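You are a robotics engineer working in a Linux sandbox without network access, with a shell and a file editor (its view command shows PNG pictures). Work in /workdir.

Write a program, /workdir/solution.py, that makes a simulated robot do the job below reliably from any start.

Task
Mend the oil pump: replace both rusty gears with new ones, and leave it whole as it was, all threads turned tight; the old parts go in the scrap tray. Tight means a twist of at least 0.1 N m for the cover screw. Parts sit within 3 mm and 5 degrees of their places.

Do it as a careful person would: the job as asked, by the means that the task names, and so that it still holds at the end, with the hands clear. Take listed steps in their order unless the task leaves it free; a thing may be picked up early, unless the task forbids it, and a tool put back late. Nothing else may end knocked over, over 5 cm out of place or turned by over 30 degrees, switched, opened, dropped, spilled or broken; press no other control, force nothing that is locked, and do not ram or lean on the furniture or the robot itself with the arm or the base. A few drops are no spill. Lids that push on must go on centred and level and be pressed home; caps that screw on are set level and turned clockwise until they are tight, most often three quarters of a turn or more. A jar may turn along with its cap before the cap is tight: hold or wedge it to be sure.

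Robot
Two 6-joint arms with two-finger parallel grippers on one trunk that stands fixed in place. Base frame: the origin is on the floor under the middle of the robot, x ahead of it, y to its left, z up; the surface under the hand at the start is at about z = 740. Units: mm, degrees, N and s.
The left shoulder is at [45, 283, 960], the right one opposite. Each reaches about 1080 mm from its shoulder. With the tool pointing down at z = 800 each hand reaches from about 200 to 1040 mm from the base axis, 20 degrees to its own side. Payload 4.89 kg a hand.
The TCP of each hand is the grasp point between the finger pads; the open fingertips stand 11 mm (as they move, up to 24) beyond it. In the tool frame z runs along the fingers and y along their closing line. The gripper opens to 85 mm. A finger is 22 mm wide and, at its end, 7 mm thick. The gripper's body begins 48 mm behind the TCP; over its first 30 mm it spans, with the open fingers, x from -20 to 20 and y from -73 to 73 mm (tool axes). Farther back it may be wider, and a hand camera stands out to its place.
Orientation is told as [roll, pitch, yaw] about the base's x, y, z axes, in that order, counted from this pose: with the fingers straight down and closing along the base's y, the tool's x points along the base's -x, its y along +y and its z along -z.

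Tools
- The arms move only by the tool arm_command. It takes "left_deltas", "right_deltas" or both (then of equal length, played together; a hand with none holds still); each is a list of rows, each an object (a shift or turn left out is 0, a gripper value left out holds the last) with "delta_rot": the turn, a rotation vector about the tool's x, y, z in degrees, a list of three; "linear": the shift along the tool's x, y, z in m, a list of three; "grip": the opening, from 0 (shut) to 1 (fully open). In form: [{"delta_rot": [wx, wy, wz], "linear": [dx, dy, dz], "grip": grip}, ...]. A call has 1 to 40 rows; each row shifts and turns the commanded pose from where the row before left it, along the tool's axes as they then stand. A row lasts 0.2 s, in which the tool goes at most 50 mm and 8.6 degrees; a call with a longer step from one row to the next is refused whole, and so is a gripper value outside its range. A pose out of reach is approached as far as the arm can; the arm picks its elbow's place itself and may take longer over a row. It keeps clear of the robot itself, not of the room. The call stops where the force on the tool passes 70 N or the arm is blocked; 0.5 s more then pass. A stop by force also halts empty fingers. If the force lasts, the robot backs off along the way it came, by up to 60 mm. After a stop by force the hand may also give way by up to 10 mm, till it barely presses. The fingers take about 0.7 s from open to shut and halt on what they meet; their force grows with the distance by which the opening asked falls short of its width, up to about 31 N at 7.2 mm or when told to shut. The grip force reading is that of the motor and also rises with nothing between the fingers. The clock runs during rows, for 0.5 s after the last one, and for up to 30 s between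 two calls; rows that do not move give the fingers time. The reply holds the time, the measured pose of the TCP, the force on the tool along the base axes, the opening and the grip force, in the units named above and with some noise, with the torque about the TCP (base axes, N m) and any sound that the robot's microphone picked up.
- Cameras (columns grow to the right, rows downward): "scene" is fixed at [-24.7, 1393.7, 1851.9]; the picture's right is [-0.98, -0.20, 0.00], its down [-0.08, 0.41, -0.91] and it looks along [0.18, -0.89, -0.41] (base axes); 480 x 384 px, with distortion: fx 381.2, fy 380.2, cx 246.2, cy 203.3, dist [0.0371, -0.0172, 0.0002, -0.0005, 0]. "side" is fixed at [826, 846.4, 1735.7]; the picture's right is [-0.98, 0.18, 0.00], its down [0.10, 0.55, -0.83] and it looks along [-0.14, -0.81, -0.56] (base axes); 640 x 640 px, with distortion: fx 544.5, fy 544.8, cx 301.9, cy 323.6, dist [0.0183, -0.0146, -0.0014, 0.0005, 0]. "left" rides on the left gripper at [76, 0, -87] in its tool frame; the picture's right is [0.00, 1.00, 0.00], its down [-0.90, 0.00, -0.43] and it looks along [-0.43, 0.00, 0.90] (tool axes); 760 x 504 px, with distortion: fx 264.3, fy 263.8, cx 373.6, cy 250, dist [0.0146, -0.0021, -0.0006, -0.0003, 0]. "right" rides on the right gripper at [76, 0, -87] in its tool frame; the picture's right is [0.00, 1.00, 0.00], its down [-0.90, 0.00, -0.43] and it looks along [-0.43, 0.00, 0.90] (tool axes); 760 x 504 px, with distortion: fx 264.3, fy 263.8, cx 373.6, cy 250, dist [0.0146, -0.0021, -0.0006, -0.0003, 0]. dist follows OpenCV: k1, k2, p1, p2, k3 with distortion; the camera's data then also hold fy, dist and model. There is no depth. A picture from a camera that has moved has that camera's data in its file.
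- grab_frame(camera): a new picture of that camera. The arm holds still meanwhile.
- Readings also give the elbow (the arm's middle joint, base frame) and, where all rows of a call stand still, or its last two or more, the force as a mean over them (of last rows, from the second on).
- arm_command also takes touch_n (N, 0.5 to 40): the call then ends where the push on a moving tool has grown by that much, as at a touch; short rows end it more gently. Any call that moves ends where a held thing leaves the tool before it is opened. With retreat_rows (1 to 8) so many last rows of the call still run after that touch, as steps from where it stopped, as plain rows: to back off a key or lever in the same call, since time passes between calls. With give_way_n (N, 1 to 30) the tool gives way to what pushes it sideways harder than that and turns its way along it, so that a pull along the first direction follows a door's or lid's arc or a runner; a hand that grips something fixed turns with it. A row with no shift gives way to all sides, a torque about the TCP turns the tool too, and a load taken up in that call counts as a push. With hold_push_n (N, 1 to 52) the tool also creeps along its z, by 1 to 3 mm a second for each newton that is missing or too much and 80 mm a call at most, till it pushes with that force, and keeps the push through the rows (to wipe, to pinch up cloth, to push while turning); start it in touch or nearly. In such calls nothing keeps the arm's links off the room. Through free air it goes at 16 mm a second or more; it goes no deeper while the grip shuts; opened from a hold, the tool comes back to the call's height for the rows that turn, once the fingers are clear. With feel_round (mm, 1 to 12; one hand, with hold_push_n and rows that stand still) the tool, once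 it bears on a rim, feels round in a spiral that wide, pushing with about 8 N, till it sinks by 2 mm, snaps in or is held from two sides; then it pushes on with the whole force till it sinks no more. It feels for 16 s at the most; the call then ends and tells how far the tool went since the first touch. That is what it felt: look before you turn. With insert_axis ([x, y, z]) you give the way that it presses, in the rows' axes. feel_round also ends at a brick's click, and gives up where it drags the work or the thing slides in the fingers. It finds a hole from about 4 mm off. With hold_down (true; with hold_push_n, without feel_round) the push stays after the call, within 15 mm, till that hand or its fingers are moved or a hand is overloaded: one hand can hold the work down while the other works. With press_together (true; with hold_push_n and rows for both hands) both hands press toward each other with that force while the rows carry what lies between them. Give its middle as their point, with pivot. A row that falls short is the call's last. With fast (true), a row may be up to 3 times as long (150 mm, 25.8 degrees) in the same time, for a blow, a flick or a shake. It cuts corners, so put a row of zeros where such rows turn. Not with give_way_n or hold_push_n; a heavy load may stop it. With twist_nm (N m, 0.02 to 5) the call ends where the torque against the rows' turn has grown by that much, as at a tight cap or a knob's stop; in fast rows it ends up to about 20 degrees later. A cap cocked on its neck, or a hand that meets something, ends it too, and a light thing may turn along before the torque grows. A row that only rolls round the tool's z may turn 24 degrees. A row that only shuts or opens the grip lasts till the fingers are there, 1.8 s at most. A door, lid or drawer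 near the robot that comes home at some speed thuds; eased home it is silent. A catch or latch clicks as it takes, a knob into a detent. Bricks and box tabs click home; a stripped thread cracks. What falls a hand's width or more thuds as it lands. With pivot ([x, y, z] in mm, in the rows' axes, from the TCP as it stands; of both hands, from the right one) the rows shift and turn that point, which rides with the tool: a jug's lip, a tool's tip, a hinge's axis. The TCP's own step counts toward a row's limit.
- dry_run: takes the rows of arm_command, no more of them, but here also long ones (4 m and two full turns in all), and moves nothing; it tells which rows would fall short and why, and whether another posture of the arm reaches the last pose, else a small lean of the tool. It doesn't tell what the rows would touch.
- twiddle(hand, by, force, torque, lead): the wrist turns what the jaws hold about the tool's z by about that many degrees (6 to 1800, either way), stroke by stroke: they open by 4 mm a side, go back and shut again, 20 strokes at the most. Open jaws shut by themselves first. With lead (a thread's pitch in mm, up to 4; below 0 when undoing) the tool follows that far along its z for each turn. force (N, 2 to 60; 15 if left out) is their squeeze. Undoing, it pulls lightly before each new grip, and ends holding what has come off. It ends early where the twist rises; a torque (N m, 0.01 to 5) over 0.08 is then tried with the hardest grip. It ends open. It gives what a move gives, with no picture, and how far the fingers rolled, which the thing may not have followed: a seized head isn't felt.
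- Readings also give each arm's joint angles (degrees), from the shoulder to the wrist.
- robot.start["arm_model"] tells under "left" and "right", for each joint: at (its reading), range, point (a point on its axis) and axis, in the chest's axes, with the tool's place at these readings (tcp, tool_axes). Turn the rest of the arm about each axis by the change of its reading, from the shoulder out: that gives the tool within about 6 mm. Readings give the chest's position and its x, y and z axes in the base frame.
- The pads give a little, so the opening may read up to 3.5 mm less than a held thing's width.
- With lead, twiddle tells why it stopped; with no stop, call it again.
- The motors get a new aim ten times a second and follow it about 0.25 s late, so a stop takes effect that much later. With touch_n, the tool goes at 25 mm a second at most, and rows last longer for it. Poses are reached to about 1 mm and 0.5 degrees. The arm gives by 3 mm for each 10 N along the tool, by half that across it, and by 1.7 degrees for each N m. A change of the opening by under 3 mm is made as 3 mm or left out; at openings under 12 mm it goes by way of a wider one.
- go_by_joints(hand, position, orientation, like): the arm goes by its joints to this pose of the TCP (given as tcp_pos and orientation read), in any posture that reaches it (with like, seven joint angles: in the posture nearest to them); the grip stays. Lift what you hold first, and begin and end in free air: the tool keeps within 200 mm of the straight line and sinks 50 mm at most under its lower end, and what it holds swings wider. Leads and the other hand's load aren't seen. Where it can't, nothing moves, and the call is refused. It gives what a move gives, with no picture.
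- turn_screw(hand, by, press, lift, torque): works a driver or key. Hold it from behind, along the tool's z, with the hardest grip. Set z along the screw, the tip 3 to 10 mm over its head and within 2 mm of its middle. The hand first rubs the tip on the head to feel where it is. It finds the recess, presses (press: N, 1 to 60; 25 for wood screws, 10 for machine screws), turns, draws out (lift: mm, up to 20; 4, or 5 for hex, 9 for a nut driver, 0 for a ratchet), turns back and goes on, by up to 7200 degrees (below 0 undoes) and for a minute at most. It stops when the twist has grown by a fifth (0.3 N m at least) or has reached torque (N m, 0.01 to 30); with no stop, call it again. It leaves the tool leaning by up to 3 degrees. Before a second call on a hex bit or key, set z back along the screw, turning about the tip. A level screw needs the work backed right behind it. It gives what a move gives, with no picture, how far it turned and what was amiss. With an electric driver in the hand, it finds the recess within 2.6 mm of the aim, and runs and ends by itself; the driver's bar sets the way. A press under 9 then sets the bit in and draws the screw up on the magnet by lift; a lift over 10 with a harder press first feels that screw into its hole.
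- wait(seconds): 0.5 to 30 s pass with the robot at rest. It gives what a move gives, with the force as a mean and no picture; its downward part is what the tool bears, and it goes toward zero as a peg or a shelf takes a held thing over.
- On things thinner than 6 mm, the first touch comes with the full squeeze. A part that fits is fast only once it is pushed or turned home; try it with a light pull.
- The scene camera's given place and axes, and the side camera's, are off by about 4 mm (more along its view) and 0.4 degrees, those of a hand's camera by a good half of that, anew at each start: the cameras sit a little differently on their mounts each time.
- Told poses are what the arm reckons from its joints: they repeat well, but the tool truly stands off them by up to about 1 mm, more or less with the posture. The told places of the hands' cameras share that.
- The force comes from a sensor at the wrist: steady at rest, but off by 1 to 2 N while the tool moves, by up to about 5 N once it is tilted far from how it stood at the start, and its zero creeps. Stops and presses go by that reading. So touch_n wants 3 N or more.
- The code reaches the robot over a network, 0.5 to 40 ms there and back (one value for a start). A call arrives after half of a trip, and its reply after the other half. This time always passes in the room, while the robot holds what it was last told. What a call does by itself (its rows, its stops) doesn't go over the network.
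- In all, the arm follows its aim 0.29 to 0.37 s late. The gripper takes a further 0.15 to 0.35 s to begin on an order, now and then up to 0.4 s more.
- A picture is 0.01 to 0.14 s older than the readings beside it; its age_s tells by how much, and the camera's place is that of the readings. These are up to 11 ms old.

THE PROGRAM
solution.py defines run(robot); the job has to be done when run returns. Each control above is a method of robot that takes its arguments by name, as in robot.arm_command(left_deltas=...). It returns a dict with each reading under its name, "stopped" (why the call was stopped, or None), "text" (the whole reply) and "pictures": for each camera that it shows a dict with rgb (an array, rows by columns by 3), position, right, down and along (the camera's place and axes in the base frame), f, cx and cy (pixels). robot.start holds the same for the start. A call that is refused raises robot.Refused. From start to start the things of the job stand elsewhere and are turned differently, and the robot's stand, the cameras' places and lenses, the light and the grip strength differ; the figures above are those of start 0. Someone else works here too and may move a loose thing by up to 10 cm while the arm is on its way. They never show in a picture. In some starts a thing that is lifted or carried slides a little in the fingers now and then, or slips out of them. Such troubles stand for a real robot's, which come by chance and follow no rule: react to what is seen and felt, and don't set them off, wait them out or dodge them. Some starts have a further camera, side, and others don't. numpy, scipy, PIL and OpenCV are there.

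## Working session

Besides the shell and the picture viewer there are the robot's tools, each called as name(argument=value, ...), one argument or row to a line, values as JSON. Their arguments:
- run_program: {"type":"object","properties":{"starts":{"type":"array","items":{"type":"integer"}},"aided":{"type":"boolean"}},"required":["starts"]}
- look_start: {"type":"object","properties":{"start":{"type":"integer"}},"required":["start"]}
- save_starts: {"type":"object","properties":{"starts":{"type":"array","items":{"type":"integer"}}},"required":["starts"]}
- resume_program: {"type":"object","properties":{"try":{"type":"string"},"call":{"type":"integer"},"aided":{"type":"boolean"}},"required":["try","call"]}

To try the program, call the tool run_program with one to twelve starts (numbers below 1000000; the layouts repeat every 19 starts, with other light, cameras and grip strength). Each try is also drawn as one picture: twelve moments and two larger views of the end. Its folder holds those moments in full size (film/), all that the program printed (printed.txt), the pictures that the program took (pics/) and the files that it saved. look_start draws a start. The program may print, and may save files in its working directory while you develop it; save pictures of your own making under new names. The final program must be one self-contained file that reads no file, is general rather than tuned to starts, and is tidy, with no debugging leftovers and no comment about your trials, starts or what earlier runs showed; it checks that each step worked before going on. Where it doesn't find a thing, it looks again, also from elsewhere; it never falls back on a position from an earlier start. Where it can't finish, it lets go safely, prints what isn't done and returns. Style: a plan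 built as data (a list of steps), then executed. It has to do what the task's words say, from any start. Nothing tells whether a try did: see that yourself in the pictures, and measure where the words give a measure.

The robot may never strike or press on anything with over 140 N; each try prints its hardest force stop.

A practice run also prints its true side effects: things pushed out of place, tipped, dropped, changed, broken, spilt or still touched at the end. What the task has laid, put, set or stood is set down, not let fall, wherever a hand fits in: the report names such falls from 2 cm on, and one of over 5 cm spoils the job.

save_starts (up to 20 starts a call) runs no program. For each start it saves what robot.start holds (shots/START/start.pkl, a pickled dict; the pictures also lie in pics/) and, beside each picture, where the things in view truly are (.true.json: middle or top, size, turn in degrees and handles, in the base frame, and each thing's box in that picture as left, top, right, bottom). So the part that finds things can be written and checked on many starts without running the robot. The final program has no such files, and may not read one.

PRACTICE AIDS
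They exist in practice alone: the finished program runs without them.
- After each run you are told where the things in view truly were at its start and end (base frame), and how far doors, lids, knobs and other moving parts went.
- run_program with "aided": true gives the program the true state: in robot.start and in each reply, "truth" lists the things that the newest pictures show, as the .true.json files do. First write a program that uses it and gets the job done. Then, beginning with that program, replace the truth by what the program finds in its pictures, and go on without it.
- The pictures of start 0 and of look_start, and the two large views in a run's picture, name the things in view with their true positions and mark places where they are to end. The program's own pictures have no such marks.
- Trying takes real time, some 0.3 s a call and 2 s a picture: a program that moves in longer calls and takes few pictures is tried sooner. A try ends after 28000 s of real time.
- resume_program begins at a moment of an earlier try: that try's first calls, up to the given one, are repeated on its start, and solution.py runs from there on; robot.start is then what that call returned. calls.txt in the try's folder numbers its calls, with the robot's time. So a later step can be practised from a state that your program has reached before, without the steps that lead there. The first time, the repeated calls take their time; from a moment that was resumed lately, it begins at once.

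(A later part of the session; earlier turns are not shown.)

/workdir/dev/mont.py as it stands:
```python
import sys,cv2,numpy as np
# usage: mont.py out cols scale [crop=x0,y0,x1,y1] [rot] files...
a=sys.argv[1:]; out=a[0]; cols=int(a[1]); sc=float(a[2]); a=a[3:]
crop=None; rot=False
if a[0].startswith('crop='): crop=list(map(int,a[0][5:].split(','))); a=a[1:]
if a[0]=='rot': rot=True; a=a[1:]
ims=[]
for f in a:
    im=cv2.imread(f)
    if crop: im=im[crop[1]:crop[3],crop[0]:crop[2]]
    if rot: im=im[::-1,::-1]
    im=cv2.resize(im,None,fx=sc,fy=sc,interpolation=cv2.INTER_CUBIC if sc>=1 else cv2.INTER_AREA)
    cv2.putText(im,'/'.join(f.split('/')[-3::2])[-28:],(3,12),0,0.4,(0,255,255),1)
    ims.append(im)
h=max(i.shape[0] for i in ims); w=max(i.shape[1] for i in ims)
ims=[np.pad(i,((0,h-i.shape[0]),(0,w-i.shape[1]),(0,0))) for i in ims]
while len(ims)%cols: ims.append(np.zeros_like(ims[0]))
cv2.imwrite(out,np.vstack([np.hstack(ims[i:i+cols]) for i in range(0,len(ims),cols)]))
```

```bash
cd /workdir; cat src/b_vision.py
```

```text
# --------------------------------------------------------------------- parts
# Shapes are given in each part's own frame. The pump's x axis points at its single screw.

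TABLE = 740.
PUMP_FACE, COVER_PLATE, COVER_RIDGE = 798., 8., 24.
FOOT_PATCH = np.array([[[x, y, 5.] for x in range(-52, 53, 2)] for y in range(-40, -33)])
FOOT_COLOUR = np.array([.456, .463, .482])      # as a share of the cover's
SCREWS = np.array([[-40., -23., 0.], [-40., 23., 0.], [40., 0., 0.]])
SCREW_TOP = 810.
SEATED, FREE = 807.2, 812.9       # heights of the screwdriver's tip in a screw that is home, and in a free one
BORES = np.array([[-19.2, 0., 0.], [11.4, 0., 0.]])
GEAR_FACE, GEAR_TEETH, GEAR_RADIUS, GEAR_PITCH = 42., 21., 17.5, 36.
GEAR_AREA = 1000.                 # of a lying gear, seen from above
DRIVER_AXIS = 17.                 # its height as it lies; then places along it:
DRIVER_CAP, DRIVER_GRIP, DRIVER_SHAFT, DRIVER_TIP = -40., -26., 23., 48.
DRIVER_SAG, DRIVER_DROOP = 3.5, turn([0., 6., 0.])      # its handle tapers, so it lies tip down
TRAY_RIM, TRAY_FLOOR, TRAY_SIZE = 30., 4., (110., 150.)


def place_of(pose, local):
    """Base-frame place of points given in the frame of a part with pose (place, angle)."""
    return pose[0] + np.asarray(local, float) @ turn(pose[1] * UP).T


def frame(pose):
    return pose[0], turn(pose[1] * UP)


def local_of(pose, points):
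    return (points - pose[0]) @ turn(pose[1] * UP)


def outline_of(polygon, step=1.):
    """Evenly spread points and outward normals of an anticlockwise polygon."""
    closed = np.vstack([polygon, polygon[:1]])
    length = np.r_[0., np.cumsum(np.linalg.norm(np.diff(closed, axis=0), axis=1))]
    marks = np.arange(0., length[-1], step)
    points = np.column_stack([np.interp(marks, length, closed[:, i]) for i in (0, 1)] + [0. * marks])
    normals = np.cross(np.roll(points, -1, 0) - np.roll(points, 1, 0), UP)
    return points, normals / np.linalg.norm(normals, axis=1, keepdims=True)


def cover_shape():
    discs = [(-40., -23., 9.), (-40., 23., 9.), (40., 0., 9.), (11.4, 0., 26.5)]
    rim = [[x, y] + r * heading(a)[:2] for x, y, r in discs for a in range(0, 360, 6)]
    return cv2.convexHull(np.float32(rim))[:, 0].astype(float)


COVER_SHAPE = cover_shape()
COVER_OUTLINE = outline_of(COVER_SHAPE)


def depth_in(shape, x, y):
    """How far points lie inside a convex polygon; below zero outside."""
    edges = np.roll(shape, -1, 0) - shape
    edges /= np.linalg.norm(edges, axis=1, keepdims=True)
    return np.min([e[0] * (y - p[1]) - e[1] * (x - p[0]) for p, e in zip(shape, edges)], axis=0)


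def mean_over(region):
    return region / region.sum()


# -------------------------------------------------------------------- vision

class View:
    """A picture of the left hand's camera, with the camera's corrected place."""

    def __init__(self, picture, tool_place, tool_axes, opening, mount, white):
        self.picture, self.tool, self.opening = picture, (tool_place, tool_axes), opening
        self.correct(mount)
        self.balance(white)

    def correct(self, mount):
        told = np.column_stack([self.picture[k] for k in ("right", "down", "along")])
        self.place, self.axes = self.picture["position"] + told @ mount[:3], told @ turn(mount[3:])

    def balance(self, white):
        """Colour maps, with the cover's colour as white. Where the picture is burnt out, colours are lost."""
        self.rgb = cv2.GaussianBlur(np.float32(self.picture["rgb"]), (0, 0), .5)
        self.grey, shade = self.rgb.mean(2) / min(white.mean(), 255.), self.rgb.mean(2) / white.mean()
        self.steel = self.rgb[..., 0] / white[0]
        self.burnt = np.clip((self.rgb.min(2) - 205.) / 30., 0, 1) * (self.rgb.max(2) > 248.)
        share = self.rgb / np.float32(white)
        share = np.where(self.rgb > 248., share.max(2, keepdims=True), share)
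        r, g, b = np.moveaxis(np.log(cv2.GaussianBlur(share, (0, 0), .7) + .04), 2, 0)
        self.blue = np.clip((b - r - .05) / .1, 0, 1)
        self.red = np.clip((r - g - .22) / .1, 0, 1)
        self.yellow = np.clip((g - b - 1.2 * abs(r - g) - .08) / .12, 0, 1)
        self.rust = self.red * np.clip((g - b - .14) / .1, 0, 1) * np.clip((.6 - shade) / .1, 0, 1)
        self.neutral = (1 - self.blue) * np.clip((.2 - r + b) / .1, 0, 1)
        self.black = self.neutral * np.clip((.7 - shade) / .15, 0, 1)

    def pixel(self, points):
        camera = self.picture
        seen = (points - self.place) @ self.axes
        depth = np.maximum(seen[..., 2], 1.)
        x, y = seen[..., 0] / depth, seen[..., 1] / depth
        k1, k2, p1, p2, k3 = camera.get("dist", np.zeros(5))
        square = x * x + y * y
        near = np.minimum(square, 4.)
        gain = 1 + near * (k1 + near * (k2 + near * k3))
        return np.stack([camera["f"] * (x * gain + 2 * p1 * x * y + p2 * (near + 2 * x * x)) + camera["cx"],
                         camera.get("fy", camera["f"]) * (y * gain + 2 * p2 * x * y + p1 * (near + 2 * y * y))
                         + camera["cy"]], -1)

    def shows(self, points):
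        """Whether points are in the picture and not behind the hand's own gripper."""
        pixel = self.pixel(points)
        clear = np.all((pixel > 1) & (pixel < np.subtract(self.grey.shape[::-1], 2)), -1)
        eye, goal = (self.place - self.tool[0]) @ self.tool[1], (points - self.tool[0]) @ self.tool[1]
        for x in (12., 0., -12.):
            share = (eye[0] - x) / np.maximum(eye[0] - goal[..., 0], 1e-3)
            y, z = (eye[i] + share * (goal[..., i] - eye[i]) for i in (1, 2))
            beside = abs(y) - self.opening / 2
            finger = (z < 25.) & (beside > -1.5) & (beside < 16. + 1.1 * (25. - z))
            clear &= ~((share < 1.) & (finger | (z < -34.)))
        return clear

    def through(self, points, height):
        """Where the lines of sight to points pass a height."""
        return self.place + (points - self.place) * (height - self.place[2]) / (points[..., 2:] - self.place[2])

    def sample(self, image, points):
        pixel = np.float32(self.pixel(points))
        return cv2.remap(image, pixel[..., 0], pixel[..., 1], cv2.INTER_LINEAR, borderMode=cv2.BORDER_REPLICATE)

    def changes(self, before, points):
        """Where something has come in front of what an earlier picture from the same place showed."""
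        change = ndimage.gaussian_filter(self.sample(self.grey, points) - before.sample(before.grey, points), .7)
        return np.clip(abs(change) / .05 - 1., 0, 1) * (1 - self.sample(self.blue, points)) * before.shows(points)


def level_grid(centre, radius, step):
    """A square of points on the level plane through centre."""
    marks = step * np.arange(-int(radius / step), int(radius / step) + 1)
    x, y = np.meshgrid(marks, marks)
    return centre + np.stack([x, y, 0. * x], -1)


def correlate(image, kernel):
    return cv2.filter2D(np.float32(image), -1, np.float32(kernel), borderType=cv2.BORDER_CONSTANT)


def search(view, scorer, size, centre, radius, angles, step):
    """The best (score, pose) of a part near centre. scorer(sample) gives a function that
    scores every place of the grid, given the part's own coordinates round it."""
    grid = level_grid(centre, radius + size, step)
    shown = view.shows(grid)
    score_at = scorer(lambda image, lower=0.: view.sample(image, grid - lower * UP) * shown)
    around, best = level_grid(ORIGIN, size, step), (-np.inf, None)
    near = np.linalg.norm(grid - centre, axis=-1) <= radius
    for angle in angles:
        own = around @ turn(angle * UP)
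        scores = np.where(near, score_at(own[..., 0], own[..., 1]), -np.inf)
        index = np.unravel_index(scores.argmax(), scores.shape)
        if scores[index] > best[0]:
            best = (scores[index], (grid[index], angle))
    return best


def find(view, scorer, size, centre, radius):
    """A coarse search at all angles, then a fine one."""
    _, pose = search(view, scorer, size, centre, radius, np.arange(-180., 180., 8.), 2.)
    return search(view, scorer, size, pose[0], 5., pose[1] + np.arange(-7., 7.5), .6)


def find_pump(view, centre, radius):
    """The shut pump: a bright cover with three black screw heads, on darker ground."""
    def scorer(sample):
        grey, shown = sample(view.grey), sample(np.ones_like(view.grey))

        def score(x, y):
            depth = depth_in(COVER_SHAPE, x, y)
            to_screw = [np.hypot(x - s[0], y - s[1]) for s in SCREWS]
            plate = correlate(grey, mean_over((depth > 2.) & (np.min(to_screw, 0) > 7.)))
            heads = np.max([correlate(grey, mean_over(d < 4.)) for d in to_screw], 0)
            band = mean_over((depth < -2.) & (depth > -10.))
            whole = correlate(shown, band) > .9
            return whole * (plate - np.maximum(heads, .8 * correlate(grey, band))) / (plate + .3)
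        return score
    return find(view, scorer, 66., centre, radius)


def measure_white(view, pump):
    """The cover's colour; if that is burnt out, it is reckoned from the pump's grey foot."""
    cover, foot = (np.median(view.sample(view.rgb, place_of(pump, patch)), (0, 1))
                   for patch in (level_grid(ORIGIN, 14., 2.), FOOT_PATCH + (TABLE - pump[0][2]) * UP))
    return cover if cover.max() < 245. else np.maximum(cover, foot / FOOT_COLOUR)


def find_cover(view, centre, radius):
    """The cover as it lies on the bench."""
    def scorer(sample):
        bright = sample(np.clip((view.grey - .45) / .25, 0, 1) * view.neutral)
        bench, dark = sample(np.maximum(view.blue, .5 * view.burnt)), sample(view.black)

        def score(x, y):
            depth = depth_in(COVER_SHAPE, x, y)
            to_screw = np.min([np.hypot(x - s[0], y - s[1]) for s in SCREWS], 0)
            return (correlate(bright, mean_over((depth > 0.) & (to_screw > 9.)))
                    * correlate(bench, mean_over((depth < 0.) & (depth > -10.)))
                    * np.minimum(.4 + correlate(dark, mean_over(to_screw < 4.)), 1.))
        return score
    return find(view, scorer, 66., centre, radius)


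def find_driver(view, centre, radius):
    """The lying screwdriver: yellow cap, black handle, yellow collar. Its x axis points at the tip."""
    def scorer(sample):
        yellow, black = sample(view.yellow), sample(view.black)
        pale = np.maximum(yellow, .6 * sample(view.burnt))
        ground = sample(np.minimum(view.blue + view.red + view.burnt, 1), 5.5)

        def score(x, y):
            half = np.interp(x, [-51., -48., -43., -24., -9., 5.], [0., 11., 17., 17., 13., 13.], left=-1, right=-1)
            body, front = abs(y) < half, (x > 14.) & (x < DRIVER_TIP - 3.)
            cap, collar = mean_over(body & (x < -43.)), mean_over(body & (x > -9.))
            handle = mean_over(body & (x >= -43.) & (x <= -9.))
            around = mean_over(~body & (x > -58.) & (x < 12.) & (abs(y) < 24.))
            shaft = mean_over(front & (abs(abs(y) - 8.) < 3.)) - mean_over(front & (abs(y) < 2.5))
            marks = np.maximum([correlate(pale, (cap + 2 * collar) / 3) - .7 * correlate(yellow, handle + around),
                                correlate(black, handle - around), correlate(ground, shaft)], 0.)
            return np.cbrt(marks[0] * marks[1] * (.08 + .92 * marks[2]))
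        return score
    return find(view, scorer, 62., centre, radius)


def find_cap(view):
    """How far the screwdriver's cap stands aside, given a view from behind in the frame that it should have."""
    grid = level_grid(ORIGIN, 45., .5)[..., ::-1] + [DRIVER_CAP, 0., 0.]
    radius = np.linalg.norm(level_grid(ORIGIN, 20., .5), axis=-1)
    scores = correlate(view.sample(np.maximum(view.yellow, view.burnt), grid),
                       mean_over(radius < 16.) - mean_over((radius > 16.) & (radius < 20.)))
    return scores.max(), grid[np.unravel_index(scores.argmax(), scores.shape)][1]


def find_tray(view, centre, radius):
    def scorer(sample):
        red = sample(view.red)

        def score(x, y):
            depth = np.minimum(TRAY_SIZE[0] / 2 - abs(x), TRAY_SIZE[1] / 2 - abs(y))
            return correlate(red, mean_over((depth > 0.) & (depth < 20.)) - mean_over((depth < 0.) & (depth > -12.)))
        return score
    return find(view, scorer, 108., centre, radius)


def in_tray(view, tray, points):
    own = local_of(tray, view.through(points, TABLE + TRAY_RIM))
    return (abs(own[..., 0]) < TRAY_SIZE[0] / 2) & (abs(own[..., 1]) < TRAY_SIZE[1] / 2)


def find_tip(view, point, radius):
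    """The screwdriver's dark tip near point, seen against the bright cover."""
    def scorer(sample):
        grey = sample(view.grey)
        dark = np.clip((.85 - grey / np.percentile(grey, 70)) / .22, 0., 1.)

        def score(x, y):
            depth = np.minimum(2.7 - abs(y), (.85 - 1.25 * x - abs(y)) / 1.6)
            rim = (depth < 0.) & (depth > -2.) & (x > -5.)
            return correlate(dark, mean_over((depth > 0.) & (x > -5.)) - .5 * mean_over(rim & (abs(y) > 2.7))
                             - .5 * mean_over(rim & (abs(y) <= 2.7)))
        return score
    score, pose = search(view, scorer, 6., point, radius, [bearing(view.tool[1][:, 0])], .15)
    return score, pose[0]


def star_map(view, grid, step):
    """For each place of the grid, how much it looks like a ten-toothed wheel; the angle gives the teeth."""
    shown = view.shows(grid)
    image = view.sample(view.steel, grid)
    around = level_grid(ORIGIN, 19., step)
    radius, angle = np.hypot(around[..., 0], around[..., 1]), np.arctan2(around[..., 1], around[..., 0])
    ring = mean_over(np.clip(3.5 - abs(radius - 14.5), 0., 1.5))
    wave = correlate(image, ring * np.cos(10 * angle)) + 1j * correlate(image, ring * np.sin(10 * angle))
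    spread = correlate(image ** 2, ring) - correlate(image, ring) ** 2
    return wave * np.sqrt(2 / (np.maximum(spread, 0.) + .002)) * (correlate(shown, ring) > .8)


def find_gears(view, centre, radius, step=1.):
    """(score, pose) of the gears that stand with their faces at centre's height, the best first."""
    grid = level_grid(centre, radius + 20., step)
    wave = star_map(view, grid, step)
    scores = abs(wave) * (np.linalg.norm(grid - centre, axis=-1) <= radius)
    peaks = np.argwhere((scores == ndimage.maximum_filter(scores, int(30 / step))) & (scores > .3))
    found = [(scores[i, j], (grid[i, j], np.degrees(np.angle(wave[i, j])) / 10)) for i, j in peaks]
    return sorted(found, key=lambda gear: -gear[0])


def measure_gear(view, place):
    """(score, pose) of the gear that stands within a few mm of place."""
    return (find_gears(view, place, 3., .25) or [(0., None)])[0]


def seated_gear(view, face):
    """The pose of the gear that sits in the bore at face, or None."""
    score, pose = measure_gear(view, face)
    return pose if score > .45 and apart(pose[0], face) < 2. else None


def find_new_gear(view, centre, radius, pump):
    for _, (place, _) in find_gears(view, centre, radius):
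        if apart(place, pump[0]) > 50. and view.sample(view.red, level_grid(place, 8., 2.)).mean() < .3:
            return measure_gear(view, place)
    return 0., None


def find_lying_gear(view, centre, radius):
    """A new gear on its side: a cross with stripes along it. Its x axis points at the short stub."""
    def scorer(sample):
        steel, bench = sample(np.clip(1 - view.blue - view.red - view.yellow, 0, 1)), sample(view.blue)
        down, right = np.gradient(np.log(sample(view.grey) + .1))
        grain = steel * (right + 1j * down) ** 2

        def score(x, y):
            along = np.gradient(x, axis=1).mean() + 1j * np.gradient(x, axis=0).mean()
            teeth = mean_over((abs(x) < 10.5) & (abs(y) < 17.))
            ends = mean_over((abs(x) > 10.5) & (x > -31.5) & (x < 24.5) & (abs(y) < 6.))
            notches = mean_over((abs(x) > 13.) & (abs(x) < 26.) & (abs(y) > 8.) & (abs(y) < 18.))
            beyond = mean_over((abs(abs(x + 3.5) - 31.5) < 3.) & (abs(y) < 6.)
                               | (abs(x) < 10.5) & (abs(abs(y) - 22.) < 3.))
            stripes = (-correlate((grain * abs(along) ** 2 / along ** 2).real, teeth)
                       / (correlate(abs(grain), teeth) + 1e-3))
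            return (correlate(steel, .6 * teeth + .4 * ends) * correlate(bench, .5 * notches + .5 * beyond)
                    * np.clip(.4 + stripes, 0., 1.))
        return score
    return find(view, scorer, 40., centre, radius)


def find_fallen_gear(view, marked, centre, radius, pump, filled):
    """The largest marked patch outside the filled bores, as a gear that lies on the bench or on the pump.
    Its x axis lies along it."""
    def patch(centre, radius):
        grid = level_grid(centre, radius, 1.5)
        marks = marked(grid) * view.shows(grid)
        for face in filled:
            marks *= np.linalg.norm(view.through(grid, PUMP_FACE) - face, axis=-1) > GEAR_RADIUS + 2.
        size = correlate(marks, mean_over(np.linalg.norm(level_grid(ORIGIN, 18., 1.5), axis=-1) < 18.))
        middle = grid[np.unravel_index(size.argmax(), size.shape)]
        weight = mean_over(marks * (np.linalg.norm(grid - middle, axis=-1) < 36.) + 1e-9)
        middle = np.tensordot(weight, grid, 2)
        spread = np.sum(weight * ((grid - middle) @ [1., 1j, 0.]) ** 2)
        return size.max(), (middle, np.degrees(np.angle(spread)) / 2)

    score, gear = patch(centre, radius)
    above = view.through(gear[0], PUMP_FACE + GEAR_RADIUS)
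    return patch(above, 40.) if depth_in(COVER_SHAPE, *local_of(pump, above)[:2]) > -3. else (score, gear)


def free_ground(view, grid, step, size, angle):
    """For each place of the grid, whether a box of this size lies wholly on the bare blue bench."""
    own = level_grid(ORIGIN, np.hypot(*size) / 2, step) @ turn(angle * UP)
    box = (abs(own[..., 0]) <= size[0] / 2) & (abs(own[..., 1]) <= size[1] / 2)
    bare = [(view.sample(view.blue, grid + height * UP) > .3) & view.shows(grid + height * UP)
            for height in (0., GEAR_FACE / 2, GEAR_FACE)]
    return correlate(np.all(bare, 0), mean_over(box)) > .995


def fit_outline(view, outline, pose):
    """Pull a bright part's level outline on to the picture's edges; gives the pose and the share that fits."""
    place, angle = np.array(pose[0]), pose[1]
    for reach in (5., 2.5, 1.5, 1.):
        points, normals = place_of((place, angle), outline[0]), outline[1] @ turn(angle * UP).T
        marks = np.arange(-reach - .6, reach + .61, .1)
        across = points[:, None] + marks[:, None] * normals[:, None]
        fall = -ndimage.gaussian_filter1d(view.sample(view.grey, across), 3., axis=1, order=1)[:, 6:-6]
        found, strength = marks[6:-6][fall.argmax(1)], fall.max(1)
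        keep = view.shows(across[:, ::6]).all(1)
        if keep.sum() < 20:
            return pose, 0.
        weight = np.clip(strength / max(np.median(strength[keep]), 1e-4), 0., 1.) * keep
        arm = points - place
        system = np.column_stack([normals[:, :2], np.cross(arm, normals)[:, 2]])
        change = np.zeros(3)
        for scale in (reach, reach / 2, .4, .3, .3):
            trust = weight / (1 + ((found - system @ change) / scale) ** 2)
            change = np.linalg.lstsq(system * trust[:, None], found * trust, rcond=None)[0]
        place, angle = place + at(change, 0.), angle + np.degrees(change[2])
    return (place, angle), np.mean((abs(found - system @ change) < .5)[keep] & (weight[keep] > .25))


def dark_spot(view, point, radius, reach):
    """The middle of a round dark spot near point, on point's level plane, or None."""
    step = .25
    grid = level_grid(point, reach + radius + 4., step)
    grey = view.sample(view.grey, grid)
    around = np.linalg.norm(level_grid(ORIGIN, radius + 3., step), axis=-1)
    contrast = correlate(grey, mean_over((around > radius + .5) & (around < radius + 3.)) - mean_over(around < radius))
    contrast[np.linalg.norm(grid - point, axis=-1) > reach] = -1.
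    middle = grid[np.unravel_index(contrast.argmax(), contrast.shape)]
    for _ in range(3):
        distance = np.linalg.norm(grid - middle, axis=-1)
        dark, light = np.median(grey[distance < radius]), np.median(grey[abs(distance - radius - 2.) < 1.])
        if dark > .6 * light or not view.shows(grid[distance < radius + 2.]).all():
            return None
        weight = np.clip(.5 + 3. * ((dark + light) / 2 - grey) / (light - dark), 0., 1.) * (distance < radius + 2.)
        middle = np.tensordot(mean_over(weight), grid, 2)
    return middle


def calibrate(views, pump):
    """From pictures of the three screw heads, all round: the camera's error on its mount,
    the pump's pose and the scatter left, in pixels."""
    mount, height = np.zeros(6), SCREW_TOP - 2.5
    unknown = np.r_[mount, pump[0][:2], height, pump[1]]
    for reach in (7., 2.):
        heads = place_of((unknown[6:9], unknown[9]), SCREWS)
        spots = [(view, i, dark_spot(view, heads[i], 5.3, reach)) for view in views for i in range(3)]
        spots = [(view, i, view.pixel(spot)) for view, i, spot in spots if spot is not None]
        if len(spots) < 2 * len(views):
            return np.zeros(6), pump, np.inf

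        def misses(guess):
            for view in views:
                view.correct(guess[:6])
            heads = place_of((guess[6:9], guess[9]), SCREWS)
            return np.r_[np.ravel([view.pixel(heads[i]) - pixel for view, i, pixel in spots]) / .4,
                         guess[:6] / [2., 2., 4., .4, .4, .4], (guess[8] - height) / .5]
        unknown = least_squares(misses, unknown, loss="soft_l1", f_scale=1.5).x
        scatter = .4 * np.sqrt(np.mean(misses(unknown)[:-7] ** 2))
    return unknown[:6], (at(unknown[6:8], PUMP_FACE), unknown[9]), scatter
```

```bash
cd /workdir; cat src/a_core.py
```

```text
"""Mend the oil pump: cover off, rusty gears to the scrap tray, new gears in, cover on, screws tight.

The left hand does the work. The right hand turns the screwdriver round for it and
holds it in between. The loosened screws stay in their holes in the cover.
Units are mm, degrees, N and N m; places are in the base frame unless said otherwise.
"""
import cv2
import numpy as np
from scipy import ndimage
from scipy.optimize import least_squares
from scipy.spatial.transform import Rotation

# ------------------------------------------------------------------ geometry

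UP = np.array([0., 0., 1.])
ORIGIN = np.zeros(3)
TOOL_DOWN = np.diag([-1., 1., -1.])
CLEAR = 892.    # with the TCP this high, the hand and its load pass over the parts


class Trouble(Exception):
    """A step that did not work; back_to names an earlier step that has to be done again."""

    def __init__(self, why, back_to=None):
        super().__init__(why)
        self.back_to = back_to


def heading(angle):
    return np.array([np.cos(np.radians(angle)), np.sin(np.radians(angle)), 0.])


def bearing(vector):
    return np.degrees(np.arctan2(vector[1], vector[0]))


def wrap(angle, period=360.):
    return (angle + period / 2) % period - period / 2


def unit(vector):
    return vector / max(np.linalg.norm(vector), 1e-9)


def at(point, z):
    return np.array([point[0], point[1], z], float)


def apart(a, b):
    """Distance seen from above."""
    return np.hypot(a[0] - b[0], a[1] - b[1])


def turn(rotvec):
    return Rotation.from_rotvec(np.asarray(rotvec, float), degrees=True).as_matrix()


def attitude(yaw, lean=(0., 0., 0.)):
    """Tool axes: fingers down, turned by yaw, then tipped by the level rotation vector lean."""
    return turn(lean) @ turn(yaw * UP) @ TOOL_DOWN


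def yaw_and_lean(axes):
    pivot = np.cross(-UP, axes[:, 2])
    lean = unit(pivot) * np.degrees(np.arctan2(np.linalg.norm(pivot), -axes[2, 2]))
    return bearing(-turn(-lean) @ axes[:, 0]), lean


def axes_from(z, x):
    return np.column_stack([x, np.cross(z, x), z])


# ---------------------------------------------------------------------- arms

class Arms:
    """Both arms and the newest readings."""

    def __init__(self, robot):
        self.robot, self.reading = robot, robot.start
        self.left, self.right = Arm(self, "left"), Arm(self, "right")


class Arm:
    STEP, TURN, ROLL, ROWS = 38., 8.3, 23.9, 40          # per row, and rows per call
    SPIN = 172.                                          # how far the wrist turns either way
    GIVE = np.array([.15, .15, .3])                      # mm per N along the tool's axes
    WRIST, LINK, OFFSET, SPAN = 242., 100., 134., 807.   # the arm's build, and its easy stretch
    FINGER, PAD = 23.5, 11.                              # the fingers' end beyond the TCP; half their width

    def __init__(self, arms, hand):
        self.arms, self.hand = arms, hand
        self.zero, self.zero_twist = np.zeros(3), np.zeros(3)
        self.taken, self.least = None, 0.
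        self.side = 1. if hand == "left" else -1.
        start = arms.robot.start
        self.shoulder = np.add(start["arm_model"][hand]["point"][0], start["chest position"])

    def read(self, name):
        return np.array(self.arms.reading[f"{self.hand}_{name}"], float)

    @property
    def place(self):
        return self.read("tcp_pos")

    @property
    def axes(self):
        return Rotation.from_euler("xyz", self.read("orientation"), degrees=True).as_matrix() @ TOOL_DOWN

    @property
    def width(self):
        return float(self.read("width"))

    @property
    def load(self):
        """What the fingers hold."""
        return self.taken if self.width > self.least else None

    @property
    def force(self):
        return self.read("ft_force") - self.zero

    @property
    def twist(self):
        """How hard the hand turns something clockwise."""
        return -(self.read("ft_torque") - self.zero_twist) @ self.axes[:, 2]

    def tare(self):
        self.zero, self.zero_twist = self.read("ft_force"), self.read("ft_torque")

    def point(self, offset):
        """Where a point that rides with the tool is now."""
        return self.place + self.axes @ offset

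    def plane(self, place, axes):
        """The wrist, from the shoulder, and the heading of the arm's upright plane."""
        wrist = place - self.WRIST * axes[:, 2] - self.shoulder
        aside = np.degrees(np.arcsin(min(1., self.OFFSET / np.hypot(*wrist[:2]))))
        return wrist, bearing(wrist) + self.side * aside

    def reaches(self, place, axes, span=SPAN):
        wrist, angle = self.plane(place, axes)
        forearm_end = wrist - self.LINK * unit(np.cross(axes[:, 2], heading(angle + 90)))
        return np.hypot(forearm_end @ heading(angle), forearm_end[2]) <= span

    def over(self, place, axes, height):
        """The point above place at this height, or as far up as the arm gets."""
        while height > place[2] and not self.reaches(at(place, height), axes):
            height -= 5.
        return at(place, max(height, place[2]))

    def drawn_in(self, place, axes):
        """place, drawn level toward the shoulder till the arm reaches it."""
        inward = unit(at(self.shoulder - place, 0.))
        return next((place + pull * inward for pull in range(80) if self.reaches(place + pull * inward, axes)), place)

    def lean_to_reach(self, point, offset, yaw, span=SPAN):
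        """Tool axes, as upright as can be, that bring a point of the tool to a place."""
        across = heading(bearing(point - self.shoulder) - 90)
        for angle in np.arange(0., 60., .5):
            axes = attitude(yaw, angle * across)
            if self.reaches(point - axes @ offset, axes, span):
                return axes
        raise Trouble("a thing is out of reach")

    def grasp(self, point, yaw, tilt=0.):
        """A TCP pose with the pads on both sides of point and their lower corners at its height.
        The hand tilts about its closing line by tilt, or by more if it takes that to get there."""
        way = 1. if tilt or heading(yaw) @ (point - self.shoulder) < 0 else -1.
        for angle in np.arange(tilt, 51., 2.5):
            axes = attitude(yaw) @ turn([0., way * angle, 0.])
            corner = point + way * np.interp(angle, [0., 30.], [self.PAD, 3.]) * heading(yaw)
            place = corner - axes @ [-way * self.PAD, 0., self.FINGER]
            if self.reaches(place, axes) and self.reaches(at(place, CLEAR), axes):
                return place, axes
        raise Trouble("a thing is out of reach")

    def rows(self, waypoints, offset, loaded):
        """Rows through waypoints (place, axes[, pace]) of a tool point; None is a pause."""
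        place, axes = self.place, self.axes
        if loaded:
            place = place - axes @ (self.GIVE * (axes.T @ self.force))
        yaw, lean = yaw_and_lean(axes)
        joints = self.read("joint angles")
        yaw += 360. * np.round((self.side * (joints[6] - joints[0]) - yaw) / 360.)
        rows = []

        def only_rolls(goal, goal_lean):
            return np.linalg.norm(goal_lean - lean) < 1e-6 and np.linalg.norm(goal - place - axes @ offset) < 3.

        def segment(goal, goal_yaw, goal_lean, pace):
            nonlocal place, axes, yaw, lean
            start, rolls = place + axes @ offset, only_rolls(goal, goal_lean)
            swing = np.hypot(goal_yaw - yaw, np.linalg.norm(goal_lean - lean))
            way = np.linalg.norm(goal - start) + np.radians(swing) * np.linalg.norm(offset[:2] if rolls else offset)
            limits = (1.3, self.ROLL) if rolls and swing > self.TURN else (self.STEP, self.TURN)
            count = int(np.ceil(max(way / limits[0] / pace, swing / limits[1] / pace, 1.)))
            for share in np.arange(1, count + 1) / count:
                new_axes = attitude(yaw + share * (goal_yaw - yaw), lean + share * (goal_lean - lean))
                new_place = start + share * (goal - start) - new_axes @ offset
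                if share < 1. and swing > self.TURN and np.linalg.norm(goal - start) > 60.:
                    new_place = self.drawn_in(new_place, new_axes)
                spin = Rotation.from_matrix(axes.T @ new_axes).as_rotvec(degrees=True)
                rows.append({"linear": (axes.T @ (new_place - place) / 1000.).tolist(),
                             "delta_rot": np.round(spin, 5).tolist()})
                place, axes = new_place, new_axes
            yaw, lean = goal_yaw, goal_lean

        for waypoint in waypoints:
            if waypoint is None:
                rows.append({})
                continue
            goal, goal_axes = np.asarray(waypoint[0], float), waypoint[1]
            goal_yaw, goal_lean = yaw_and_lean(goal_axes)
            middle = self.plane(goal - goal_axes @ offset, goal_axes)[1]
            goal_yaw = middle + np.clip(wrap(goal_yaw - middle), -self.SPIN, self.SPIN)
            if abs(goal_yaw - yaw) > 50. and not only_rolls(goal, goal_lean):
                middle = self.plane(place, axes)[1]
                segment(place + axes @ offset, np.clip(goal_yaw, middle - 160., middle + 160.), lean, 1.)
            segment(goal, goal_yaw, goal_lean, waypoint[2] if len(waypoint) > 2 else 1.)
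        return rows

    def send(self, rows, **options):
        """Play rows; gives the reason if the robot stopped on the way."""
        if rows[0].get("grip"):
            self.taken = None
        load = self.load
        for first in range(0, len(rows), self.ROWS):
            reading = self.arms.reading = self.arms.robot.arm_command(
                **{f"{self.hand}_deltas": rows[first:first + self.ROWS]}, **options)
            if load and (not self.load or "left the tool" in (reading["stopped"] or "")):
                self.taken = None
                raise Trouble(f"{load} slipped out of the {self.hand} hand")
            if reading["stopped"]:
                return reading["stopped"]
            if "out of reach" in reading["text"]:
                raise Trouble(f"the {self.hand} hand fell short")
        return None

    def push(self, *waypoints, offset=ORIGIN, opening=None, loaded=False, **options):
        """Go through waypoints where something may stop the hand; gives the reason if it did."""
        rows = self.rows(waypoints, offset, loaded)
        if opening is not None:
            rows[0]["grip"] = opening / 85.
        return self.send(rows, **options)

    def move(self, *waypoints, **options):
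        """Go through waypoints where nothing should be in the way."""
        stopped = self.push(*waypoints, **options)
        if stopped:
            raise Trouble(f"the {self.hand} hand was stopped: {stopped}")

    def settle(self, point, axes, within=.6):
        """Take out what the last move left over."""
        if np.linalg.norm(self.place - point) > within:
            self.move((point, axes))

    def open(self, opening):
        self.send([{"grip": opening / 85.}])

    def take(self, name, least, most):
        """Shut the fingers on a thing whose width lies between least and most."""
        opening = min(self.width, 85.)
        self.send([{"grip": 0.}])
        if not least < self.width < most:
            self.open(opening)
            raise Trouble(f"the {self.hand} hand did not get hold of {name}")
        self.taken, self.least = name, least
```

resume_program(
  try="048_start505",
  call=185,
  aided=true,
)

```text
start 505: the program ran to its end; ended at 1916 s after 779 calls; force stops 1, the hardest at 76 N; side effects: pump gear on the floor; pump driver is still touched; picture: runs/049_start505/film.png
truly, at the start (base frame, mm): new gear middle [719.0, 66.0, 768.0], turned -166.0 degrees; new gear middle [1043.0, 87.0, 768.0], turned -140.0 degrees; pump cover middle [761.0, -74.0, 810.0], turned -135.0 degrees; cover screw middle [773.0, -29.0, 800.0], turned -135.0 degrees; cover screw middle [805.0, -62.0, 800.0], turned -135.0 degrees; cover screw middle [733.0, -102.0, 800.0], turned -135.0 degrees; scrap tray top [574.0, -191.0, 744.0], turned -161.0 degrees; scrap tray middle [574.0, -191.0, 755.0], turned -161.0 degrees; leaflet middle [911.0, -205.0, 873.0], turned -132.0 degrees; stubby screwdriver middle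 [863.0, 177.0, 756.0], turned -115.0 degrees; screw block middle [864.0, 68.0, 747.0], turned -139.0 degrees
truly, at the end (base frame, mm): new gear middle [-264.0, -1056.0, 17.0], turned 96.0 degrees; new gear middle [775.0, -60.0, 784.0], turned -172.0 degrees; pump cover middle [669.0, -10.0, 752.0], turned -135.0 degrees; cover screw middle [681.0, 34.0, 750.0], turned 36.0 degrees; cover screw middle [713.0, 1.0, 750.0], turned 117.0 degrees; cover screw middle [640.0, -38.0, 750.0], turned 115.0 degrees; rusty gear middle [571.0, -165.0, 761.0], turned -76.0 degrees; rusty gear middle [590.0, -223.0, 761.0], turned -81.0 degrees; scrap tray top [574.0, -191.0, 744.0], turned -161.0 degrees; stubby screwdriver middle [670.0, -361.0, 982.0], turned 153.0 degrees; screw block middle [864.0, 68.0, 747.0], turned -139.0 degrees; gear block middle [911.0, 20.0, 755.0], turned -135.0 degrees; precombustion cup middle [975.0, 298.0, 749.0], turned -75.0 degrees; precombustion cup middle [1030.0, 337.0, 749.0], turned -155.0 degrees; scrap tray middle [574.0, -191.0, 755.0], turned -161.0 degrees; precombustion cup middle [1066.0, 389.0, 749.0], turned -100.0 degrees
t get hold of a new gear
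a new gear: the left hand did not get hold of a new gear
a new gear: the left hand did not get hold of a new gear
fit 0: a new gear could not be taken up
   at call 225 t 602
a new gear: the left hand did not get hold of a new gear
a new gear: the left hand did not get hold of a new gear
a new gear: the left hand did not get hold of a new gear
a new gear: the left hand did not get hold of a new gear
fit 0: a new gear could not be taken up
   at call 253 t 655
  ->  True 256 [([-20.0, 0.0, -14.0], 0), ([-313.0, 86.0, -30.0], 0)]
dropped (-8, -14, 58) 280 [([-20.0, 2.0, 5.0], 27), ([-313.0, 86.0, -30.0], 0)]
fit 0: dropped
   at call 280 t 703
a new gear: something is in the hand's way
  ->  True 323 [([-52.0, -80.0, -41.0], 90), ([-19.0, -0.0, -14.0], 0)]
a new gear: the left hand did not get hold of a new gear
a new gear: the left hand did not get hold of a new gear
a new gear: the left hand did not get hold of a new gear
a new gear: the left hand did not get hold of a new gear
fit 0: a new gear could not be taken up
   at call 360 t 857
dropped (3, 3, 27) 374 [([-52.0, -80.0, -41.0], 90), ([-17.0, 2.0, 6.0], 6)]
fit 0: dropped
   at call 374 t 878
  ->  True 467 [([-52.0, -80.0, -41.0], 90), ([-20.0, 0.0, -14.0], 0)]
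dropped (0, 0, 50) 535 [([12.0, 0.0, -14.0], 0), ([-20.0, 0.0, -14.0], 0)]
fit 1: dropped
   at call 535 t 1165
  ->  True 538 [([12.0, 0.0, -14.0], 0), ([-20.0, 0.0, -14.0], 0)]
a new gear: a new gear slipped out of the left hand
a new gear: the left hand did not get hold of a new gear
a new gear: the left hand did not get hold of a new gear
a new gear: the left hand did not get hold of a new gear
fit 1: a new gear could not be taken up
   at call 575 t 1244
dropped (-20, -10, 62) 589 [([-15.0, -3.0, 27.0], 26), ([-20.0, 0.0, -14.0], 0)]
fit 1: dropped
   at call 589 t 1265
  ->  True 678 [([12.0, 0.0, -14.0], 0), ([-20.0, 0.0, -14.0], 0)]
dropped (4, -4, 31) 702 [([10.0, 0.0, 4.0], 33), ([-20.0, 0.0, -14.0], 0)]
fit 1: dropped
   at call 702 t 1478
a new gear: a new gear slipped out of the left hand
  ->  True 798 [([12.0, 0.0, -14.0], 0), ([-20.0, 0.0, -14.0], 0)]
dropped (-10, -45, 66) 822 [([1033.0, 80.0, -621.0], 110), ([-20.0, 0.0, -14.0], 0)]
fit 1: dropped
   at call 822 t 1696
fit 1: a new gear was not found
   at call 869 t 1768
fit 1: a new gear was not found
   at call 916 t 1841
fit 1: a new gear was not found
   at call 963 t 1914
  ->  None 964 [([1419.0, -33.0, -781.0], 90), ([-20.0, 0.0, -14.0], 0)]
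```

```bash
cd /workdir; cat runs/049_start505/printed.txt | head -60; ls runs/049_start505; cat runs/049_start505/notes.txt | head -120
```

```text
dropped (0, 0, 50) 198 [([-19.0, -0.0, -14.0], 0), ([-313.0, 86.0, -30.0], 0)]
fit 0: dropped
   at call 198 t 550
a new gear: the left hand was stopped: stopped in row 3 (left hand): the force on the tool passed its limit at 76 N (the readings are from after the stop); the commanded pose is now the measured one
a new gear: the left hand did not get hold of a new gear
a new gear: the left hand did not get hold of a new gear
a new gear: the left hand did not get hold of a new gear
fit 0: a new gear could not be taken up
   at call 225 t 602
a new gear: the left hand did not get hold of a new gear
a new gear: the left hand did not get hold of a new gear
a new gear: the left hand did not get hold of a new gear
a new gear: the left hand did not get hold of a new gear
fit 0: a new gear could not be taken up
   at call 253 t 655
  ->  True 256 [([-20.0, 0.0, -14.0], 0), ([-313.0, 86.0, -30.0], 0)]
dropped (-8, -14, 58) 280 [([-20.0, 2.0, 5.0], 27), ([-313.0, 86.0, -30.0], 0)]
fit 0: dropped
   at call 280 t 703
a new gear: something is in the hand's way
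  ->  True 323 [([-52.0, -80.0, -41.0], 90), ([-19.0, -0.0, -14.0], 0)]
a new gear: the left hand did not get hold of a new gear
a new gear: the left hand did not get hold of a new gear
a new gear: the left hand did not get hold of a new gear
a new gear: the left hand did not get hold of a new gear
fit 0: a new gear could not be taken up
   at call 360 t 857
dropped (3, 3, 27) 374 [([-52.0, -80.0, -41.0], 90), ([-17.0, 2.0, 6.0], 6)]
fit 0: dropped
   at call 374 t 878
  ->  True 467 [([-52.0, -80.0, -41.0], 90), ([-20.0, 0.0, -14.0], 0)]
dropped (0, 0, 50) 535 [([12.0, 0.0, -14.0], 0), ([-20.0, 0.0, -14.0], 0)]
fit 1: dropped
   at call 535 t 1165
  ->  True 538 [([12.0, 0.0, -14.0], 0), ([-20.0, 0.0, -14.0], 0)]
a new gear: a new gear slipped out of the left hand
a new gear: the left hand did not get hold of a new gear
a new gear: the left hand did not get hold of a new gear
a new gear: the left hand did not get hold of a new gear
fit 1: a new gear could not be taken up
   at call 575 t 1244
dropped (-20, -10, 62) 589 [([-15.0, -3.0, 27.0], 26), ([-20.0, 0.0, -14.0], 0)]
fit 1: dropped
   at call 589 t 1265
  ->  True 678 [([12.0, 0.0, -14.0], 0), ([-20.0, 0.0, -14.0], 0)]
dropped (4, -4, 31) 702 [([10.0, 0.0, 4.0], 33), ([-20.0, 0.0, -14.0], 0)]
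fit 1: dropped
   at call 702 t 1478
a new gear: a new gear slipped out of the left hand
  ->  True 798 [([12.0, 0.0, -14.0], 0), ([-20.0, 0.0, -14.0], 0)]
dropped (-10, -45, 66) 822 [([1033.0, 80.0, -621.0], 110), ([-20.0, 0.0, -14.0], 0)]
fit 1: dropped
   at call 822 t 1696
fit 1: a new gear was not found
   at call 869 t 1768
fit 1: a new gear was not found
   at call 916 t 1841
fit 1: a new gear was not found
   at call 963 t 1914
  ->  None 964 [([1419.0, -33.0, -781.0], 90), ([-20.0, 0.0, -14.0], 0)]
calls.txt
film
film.png
log.jsonl
notes.txt
pics
printed.txt
solution.py
states.txt
187 measure_gear 0.00 None
187 measure_gear 0.00 None
187 find_fallen_gear 0.0 (array([753.62, -67.3 , 815.5 ]), np.float64(-5.102730886923322))
187 measure_gear 0.00 None
187 measure_gear 0.00 None
189 measure_gear 0.81539345 (array([718.23,  66.23, 782.  ]), np.float32(14.458316))
191 measure_gear 0.725031 (array([719.23,  66.23, 782.  ]), np.float32(14.100276))
198 TROUBLE fit 0 dropped
201 measure_gear 0.83181983 (array([774.29, -59.86, 798.  ]), np.float32(11.068754))
201 measure_gear 0.00 None
201 find_fallen_gear 0.53708243 (array([770.21, -36.99, 815.5 ]), np.float64(2.9259891781091554))
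225 TROUBLE fit 0 a new gear could not be taken up
228 measure_gear 0.83138907 (array([774.29, -60.11, 798.  ]), np.float32(10.94571))
228 measure_gear 0.00 None
228 find_fallen_gear 0.5385044 (array([770.81, -36.04, 815.5 ]), np.float64(2.5007757408483453))
253 TROUBLE fit 0 a new gear could not be taken up
256 measure_gear 0.8335374 (array([774.29, -60.36, 798.  ]), np.float32(10.032927))
256 measure_gear 0.00 None
256 find_fallen_gear 0.3845725 (array([770.26, -35.36, 815.5 ]), np.float64(8.636034784677674))
256 measure_gear 0.8335374 (array([774.29, -60.36, 798.  ]), np.float32(10.032927))
256 measure_gear 0.00 None
269 measure_gear 0.00 None
269 measure_gear 0.00 None
269 find_fallen_gear 0.32462633 (array([700.29, -12.2 , 757.5 ]), np.float64(44.23271276731496))
269 measure_gear 0.00 None
269 measure_gear 0.00 None
271 measure_gear 0.8023307 (array([748.73,  61.98, 782.  ]), np.float32(10.2871475))
273 measure_gear 0.72060543 (array([749.48,  61.73, 782.  ]), np.float32(10.040209))
280 TROUBLE fit 0 dropped
283 measure_gear 0.00 None
283 measure_gear 0.00 None
283 find_fallen_gear 0.8730908 (array([770.39, -39.3 , 815.5 ]), np.float64(-3.1371201996842997))
304 measure_gear 0.00 None
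304 measure_gear 0.00 None
308 measure_gear 0.33572507 (array([726.11,  31.93, 782.  ]), np.float32(4.147727))
310 measure_gear 0.53495646 (array([1043.98,   87.1 ,  782.  ]), np.float32(6.825452))
312 measure_gear 0.7134623 (array([1043.98,   86.6 ,  782.  ]), np.float32(4.226268))
323 measure_gear 0.8337656 (array([775.04, -59.86, 798.  ]), np.float32(9.130197))
336 measure_gear 0.00 None
336 measure_gear 0.00 None
336 find_fallen_gear 0.67169744 (array([770.16, -36.61, 815.5 ]), np.float64(-10.588083376400636))
360 TROUBLE fit 0 a new gear could not be taken up
363 measure_gear 0.00 None
363 measure_gear 0.00 None
363 find_fallen_gear 0.118197985 (array([730.68,  -2.4 , 757.5 ]), np.float64(2.158703534169338))
363 measure_gear 0.00 None
363 measure_gear 0.00 None
365 measure_gear 0.80969137 (array([773.23,  85.98, 782.  ]), np.float32(9.343214))
367 measure_gear 0.7308159 (array([774.23,  85.98, 782.  ]), np.float32(9.242891))
374 TROUBLE fit 0 dropped
377 measure_gear 0.00 None
377 measure_gear 0.00 None
377 find_fallen_gear 0.98942214 (array([775.69, -54.84, 815.5 ]), np.float64(40.59632519704215))
396 measure_gear 0.00 None
396 measure_gear 0.00 None
400 measure_gear 0.32012 (array([624.36, -61.57, 782.  ]), np.float32(-3.636849))
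404 measure_gear 0.32203156 (array([566.05,  -1.84, 782.  ]), np.float32(-6.2654347))
406 measure_gear 0.33173403 (array([668.05, 100.28, 782.  ]), np.float32(-9.000334))
410 measure_gear 0.31899574 (array([622.61, -64.82, 782.  ]), np.float32(-4.987569))
418 find_lying_gear 0.9169505 (array([792.13, 130.58, 757.5 ]), np.float64(53.0))
420 find_lying_gear 0.9009051 (array([791.53, 129.18, 757.5 ]), np.float64(53.0))
432 find_lying_gear 0.8961193 (array([791.53, 129.18, 757.5 ]), np.float64(53.0))
443 find_lying_gear 0.9009916 (array([852.39, 180.28, 757.5 ]), np.float64(134.0))
454 measure_gear 0.74804616 (array([852.98, 183.48, 782.  ]), np.float32(8.932825))
456 measure_gear 0.71337324 (array([853.98, 182.48, 782.  ]), np.float32(8.877882))
467 measure_gear 0.8373634 (array([775.04, -59.86, 798.  ]), np.float32(8.910849))
469 measure_gear 0.8368652 (array([774.54, -60.11, 798.  ]), np.float32(9.0171795))
469 measure_gear 0.00 None
469 find_fallen_gear 0.18025073 (array([754.5 , -72.77, 815.5 ]), np.float64(-61.237964574682756))
469 measure_gear 0.8368652 (array([774.54, -60.11, 798.  ]), np.float32(9.0171795))
469 measure_gear 0.00 None
473 measure_gear 0.32495794 (array([726.11,  31.93, 782.  ]), np.float32(4.8672204))
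477 measure_gear 0.33534393 (array([565.3 ,  -1.84, 782.  ]), np.float32(-6.1932898))
479 measure_gear 0.326369 (array([679.8 , 112.03, 782.  ]), np.float32(-6.2235613))
481 measure_gear 0.30636096 (array([737.98,   4.73, 782.  ]), np.float32(15.775042))
483 measure_gear 0.3163609 (array([622.86, -65.07, 782.  ]), np.float32(-4.4761143))
491 find_lying_gear 0.8825993 (array([741.33,  14.78, 757.5 ]), np.float64(-91.0))
493 find_lying_gear 0.8993269 (array([741.13,  15.58, 757.5 ]), np.float64(-93.0))
503 find_lying_gear 0.90528053 (array([741.13,  15.58, 757.5 ]), np.float64(-93.0))
515 find_lying_gear 0.9174305 (array([774.99, 104.88, 757.5 ]), np.float64(137.0))
526 measure_gear 0.8360362 (array([772.73, 106.48, 782.  ]), np.float32(9.370606))
528 measure_gear 0.72957516 (array([773.98, 105.98, 782.  ]), np.float32(9.300565))
535 TROUBLE fit 1 dropped
538 measure_gear 0.8040391 (array([774.54, -60.11, 798.  ]), np.float32(9.101404))
538 measure_gear 0.8149844 (array([752.44, -81.79, 798.  ]), np.float32(-5.907296))
538 find_fallen_gear 0.16014948 (array([704.99, -12.31, 757.5 ]), np.float64(40.87313642233414))
538 measure_gear 0.8040391 (array([774.54, -60.11, 798.  ]), np.float32(9.101404))
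538 measure_gear 0.8149844 (array([752.44, -81.79, 798.  ]), np.float32(-5.907296))
551 measure_gear 0.83459246 (array([774.54, -60.36, 798.  ]), np.float32(8.795714))
551 measure_gear 0.00 None
551 find_fallen_gear 0.5835844 (array([771.25, -37.32, 815.5 ]), np.float64(-0.6119140662431447))
575 TROUBLE fit 1 a new gear could not be taken up
578 measure_gear 0.8298804 (array([774.54, -60.11, 798.  ]), np.float32(7.763012))
578 measure_gear 0.00 None
578 find_fallen_gear 0.17762469 (array([754.23, -72.98, 815.5 ]), np.float64(-62.464013912987696))
578 measure_gear 0.8298804 (array([774.54, -60.11, 798.  ]), np.float32(7.763012))
578 measure_gear 0.00 None
580 measure_gear 0.80347306 (array([749.23,  61.98, 782.  ]), np.float32(-5.916767))
582 measure_gear 0.7307709 (array([749.98,  62.23, 782.  ]), np.float32(-6.0704947))
589 TROUBLE fit 1 dropped
592 measure_gear 0.00 None
592 measure_gear 0.00 None
592 find_fallen_gear 0.81248933 (array([774.69, -58.43, 815.5 ]), np.float64(52.62771666842606))
611 measure_gear 0.8335268 (array([774.54, -60.11, 798.  ]), np.float32(7.9252143))
611 measure_gear 0.00 None
615 measure_gear 0.31167865 (array([624.11, -60.57, 782.  ]), np.float32(-6.0143313))
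619 measure_gear 0.37979606 (array([809.3 , -57.09, 782.  ]), np.float32(2.412367))
621 measure_gear 0.31461707 (array([668.3 ,  99.78, 782.  ]), np.float32(-8.96289))
625 measure_gear 0.31601885 (array([623.36, -64.57, 782.  ]), np.float32(-5.2704396))
629 measure_gear 0.32598382 (array([755.3 , 105.16, 782.  ]), np.float32(-1.0229756))
633 find_lying_gear 0.902124 (array([764.73, 103.98, 757.5 ]), np.float64(0.0))
635 find_lying_gear 0.9219927 (array([765.33, 103.38, 757.5 ]), np.float64(0.0))
643 find_lying_gear 0.9151904 (array([765.33, 103.38, 757.5 ]), np.float64(0.0))
654 find_lying_gear 0.91928405 (array([838.99, 144.88, 757.5 ]), np.float64(134.0))
665 measure_gear 0.80182344 (array([836.73, 147.98, 782.  ]), np.float32(8.530396))
667 measure_gear 0.71620476 (array([837.73, 147.48, 782.  ]), np.float32(8.305571))
678 measure_gear 0.8054342 (array([753.44, -81.54, 798.  ]), np.float32(-7.876896))
691 measure_gear 0.8320124 (array([774.54, -60.11, 798.  ]), np.float32(7.995233))
691 measure_gear 0.00 None
691 find_fallen_gear 0.2858201 (array([770.66, -35.91, 815.5 ]), np.float64(2.7403606441737423))
```

```bash
cd /workdir; ls runs/049_start505/pics | head -20; cat dev/show.py; python3 dev/show.py 2 1 049_start505:187,201,228,256,269,336
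```

```text
1000_left.json
1000_left.png
1002_left.json
1002_left.png
1004_left.json
1004_left.png
1006_left.json
1006_left.png
1008_left.json
1008_left.png
1010_left.json
1010_left.png
1013_left.json
1013_left.png
1015_left.json
1015_left.png
1017_left.json
1017_left.png
1019_left.json
1019_left.png
"""show.py cols scale [crop=..] RUN:n RUN:n ... -> /tmp/m.png ; n may be a function name"""
import sys,subprocess; sys.path.insert(0,'/workdir/dev')
import log
a=sys.argv[1:]; fs=[]
for x in a[2:]:
    if ':' in x:
        r,ns=x.split(':'); P=log.pics(r)
        for n in ns.split(','):
            fs+=[P[int(n)][0]] if n.isdigit() else [v[0] for k,v in P.items() if v[2]['where'][-2].startswith(n)]
    else: fs.append(x)
subprocess.run(['rm','-f','/tmp/m.png']); subprocess.run(['python3','/workdir/dev/mont.py','/tmp/m.png',a[0],a[1]]+fs)
```

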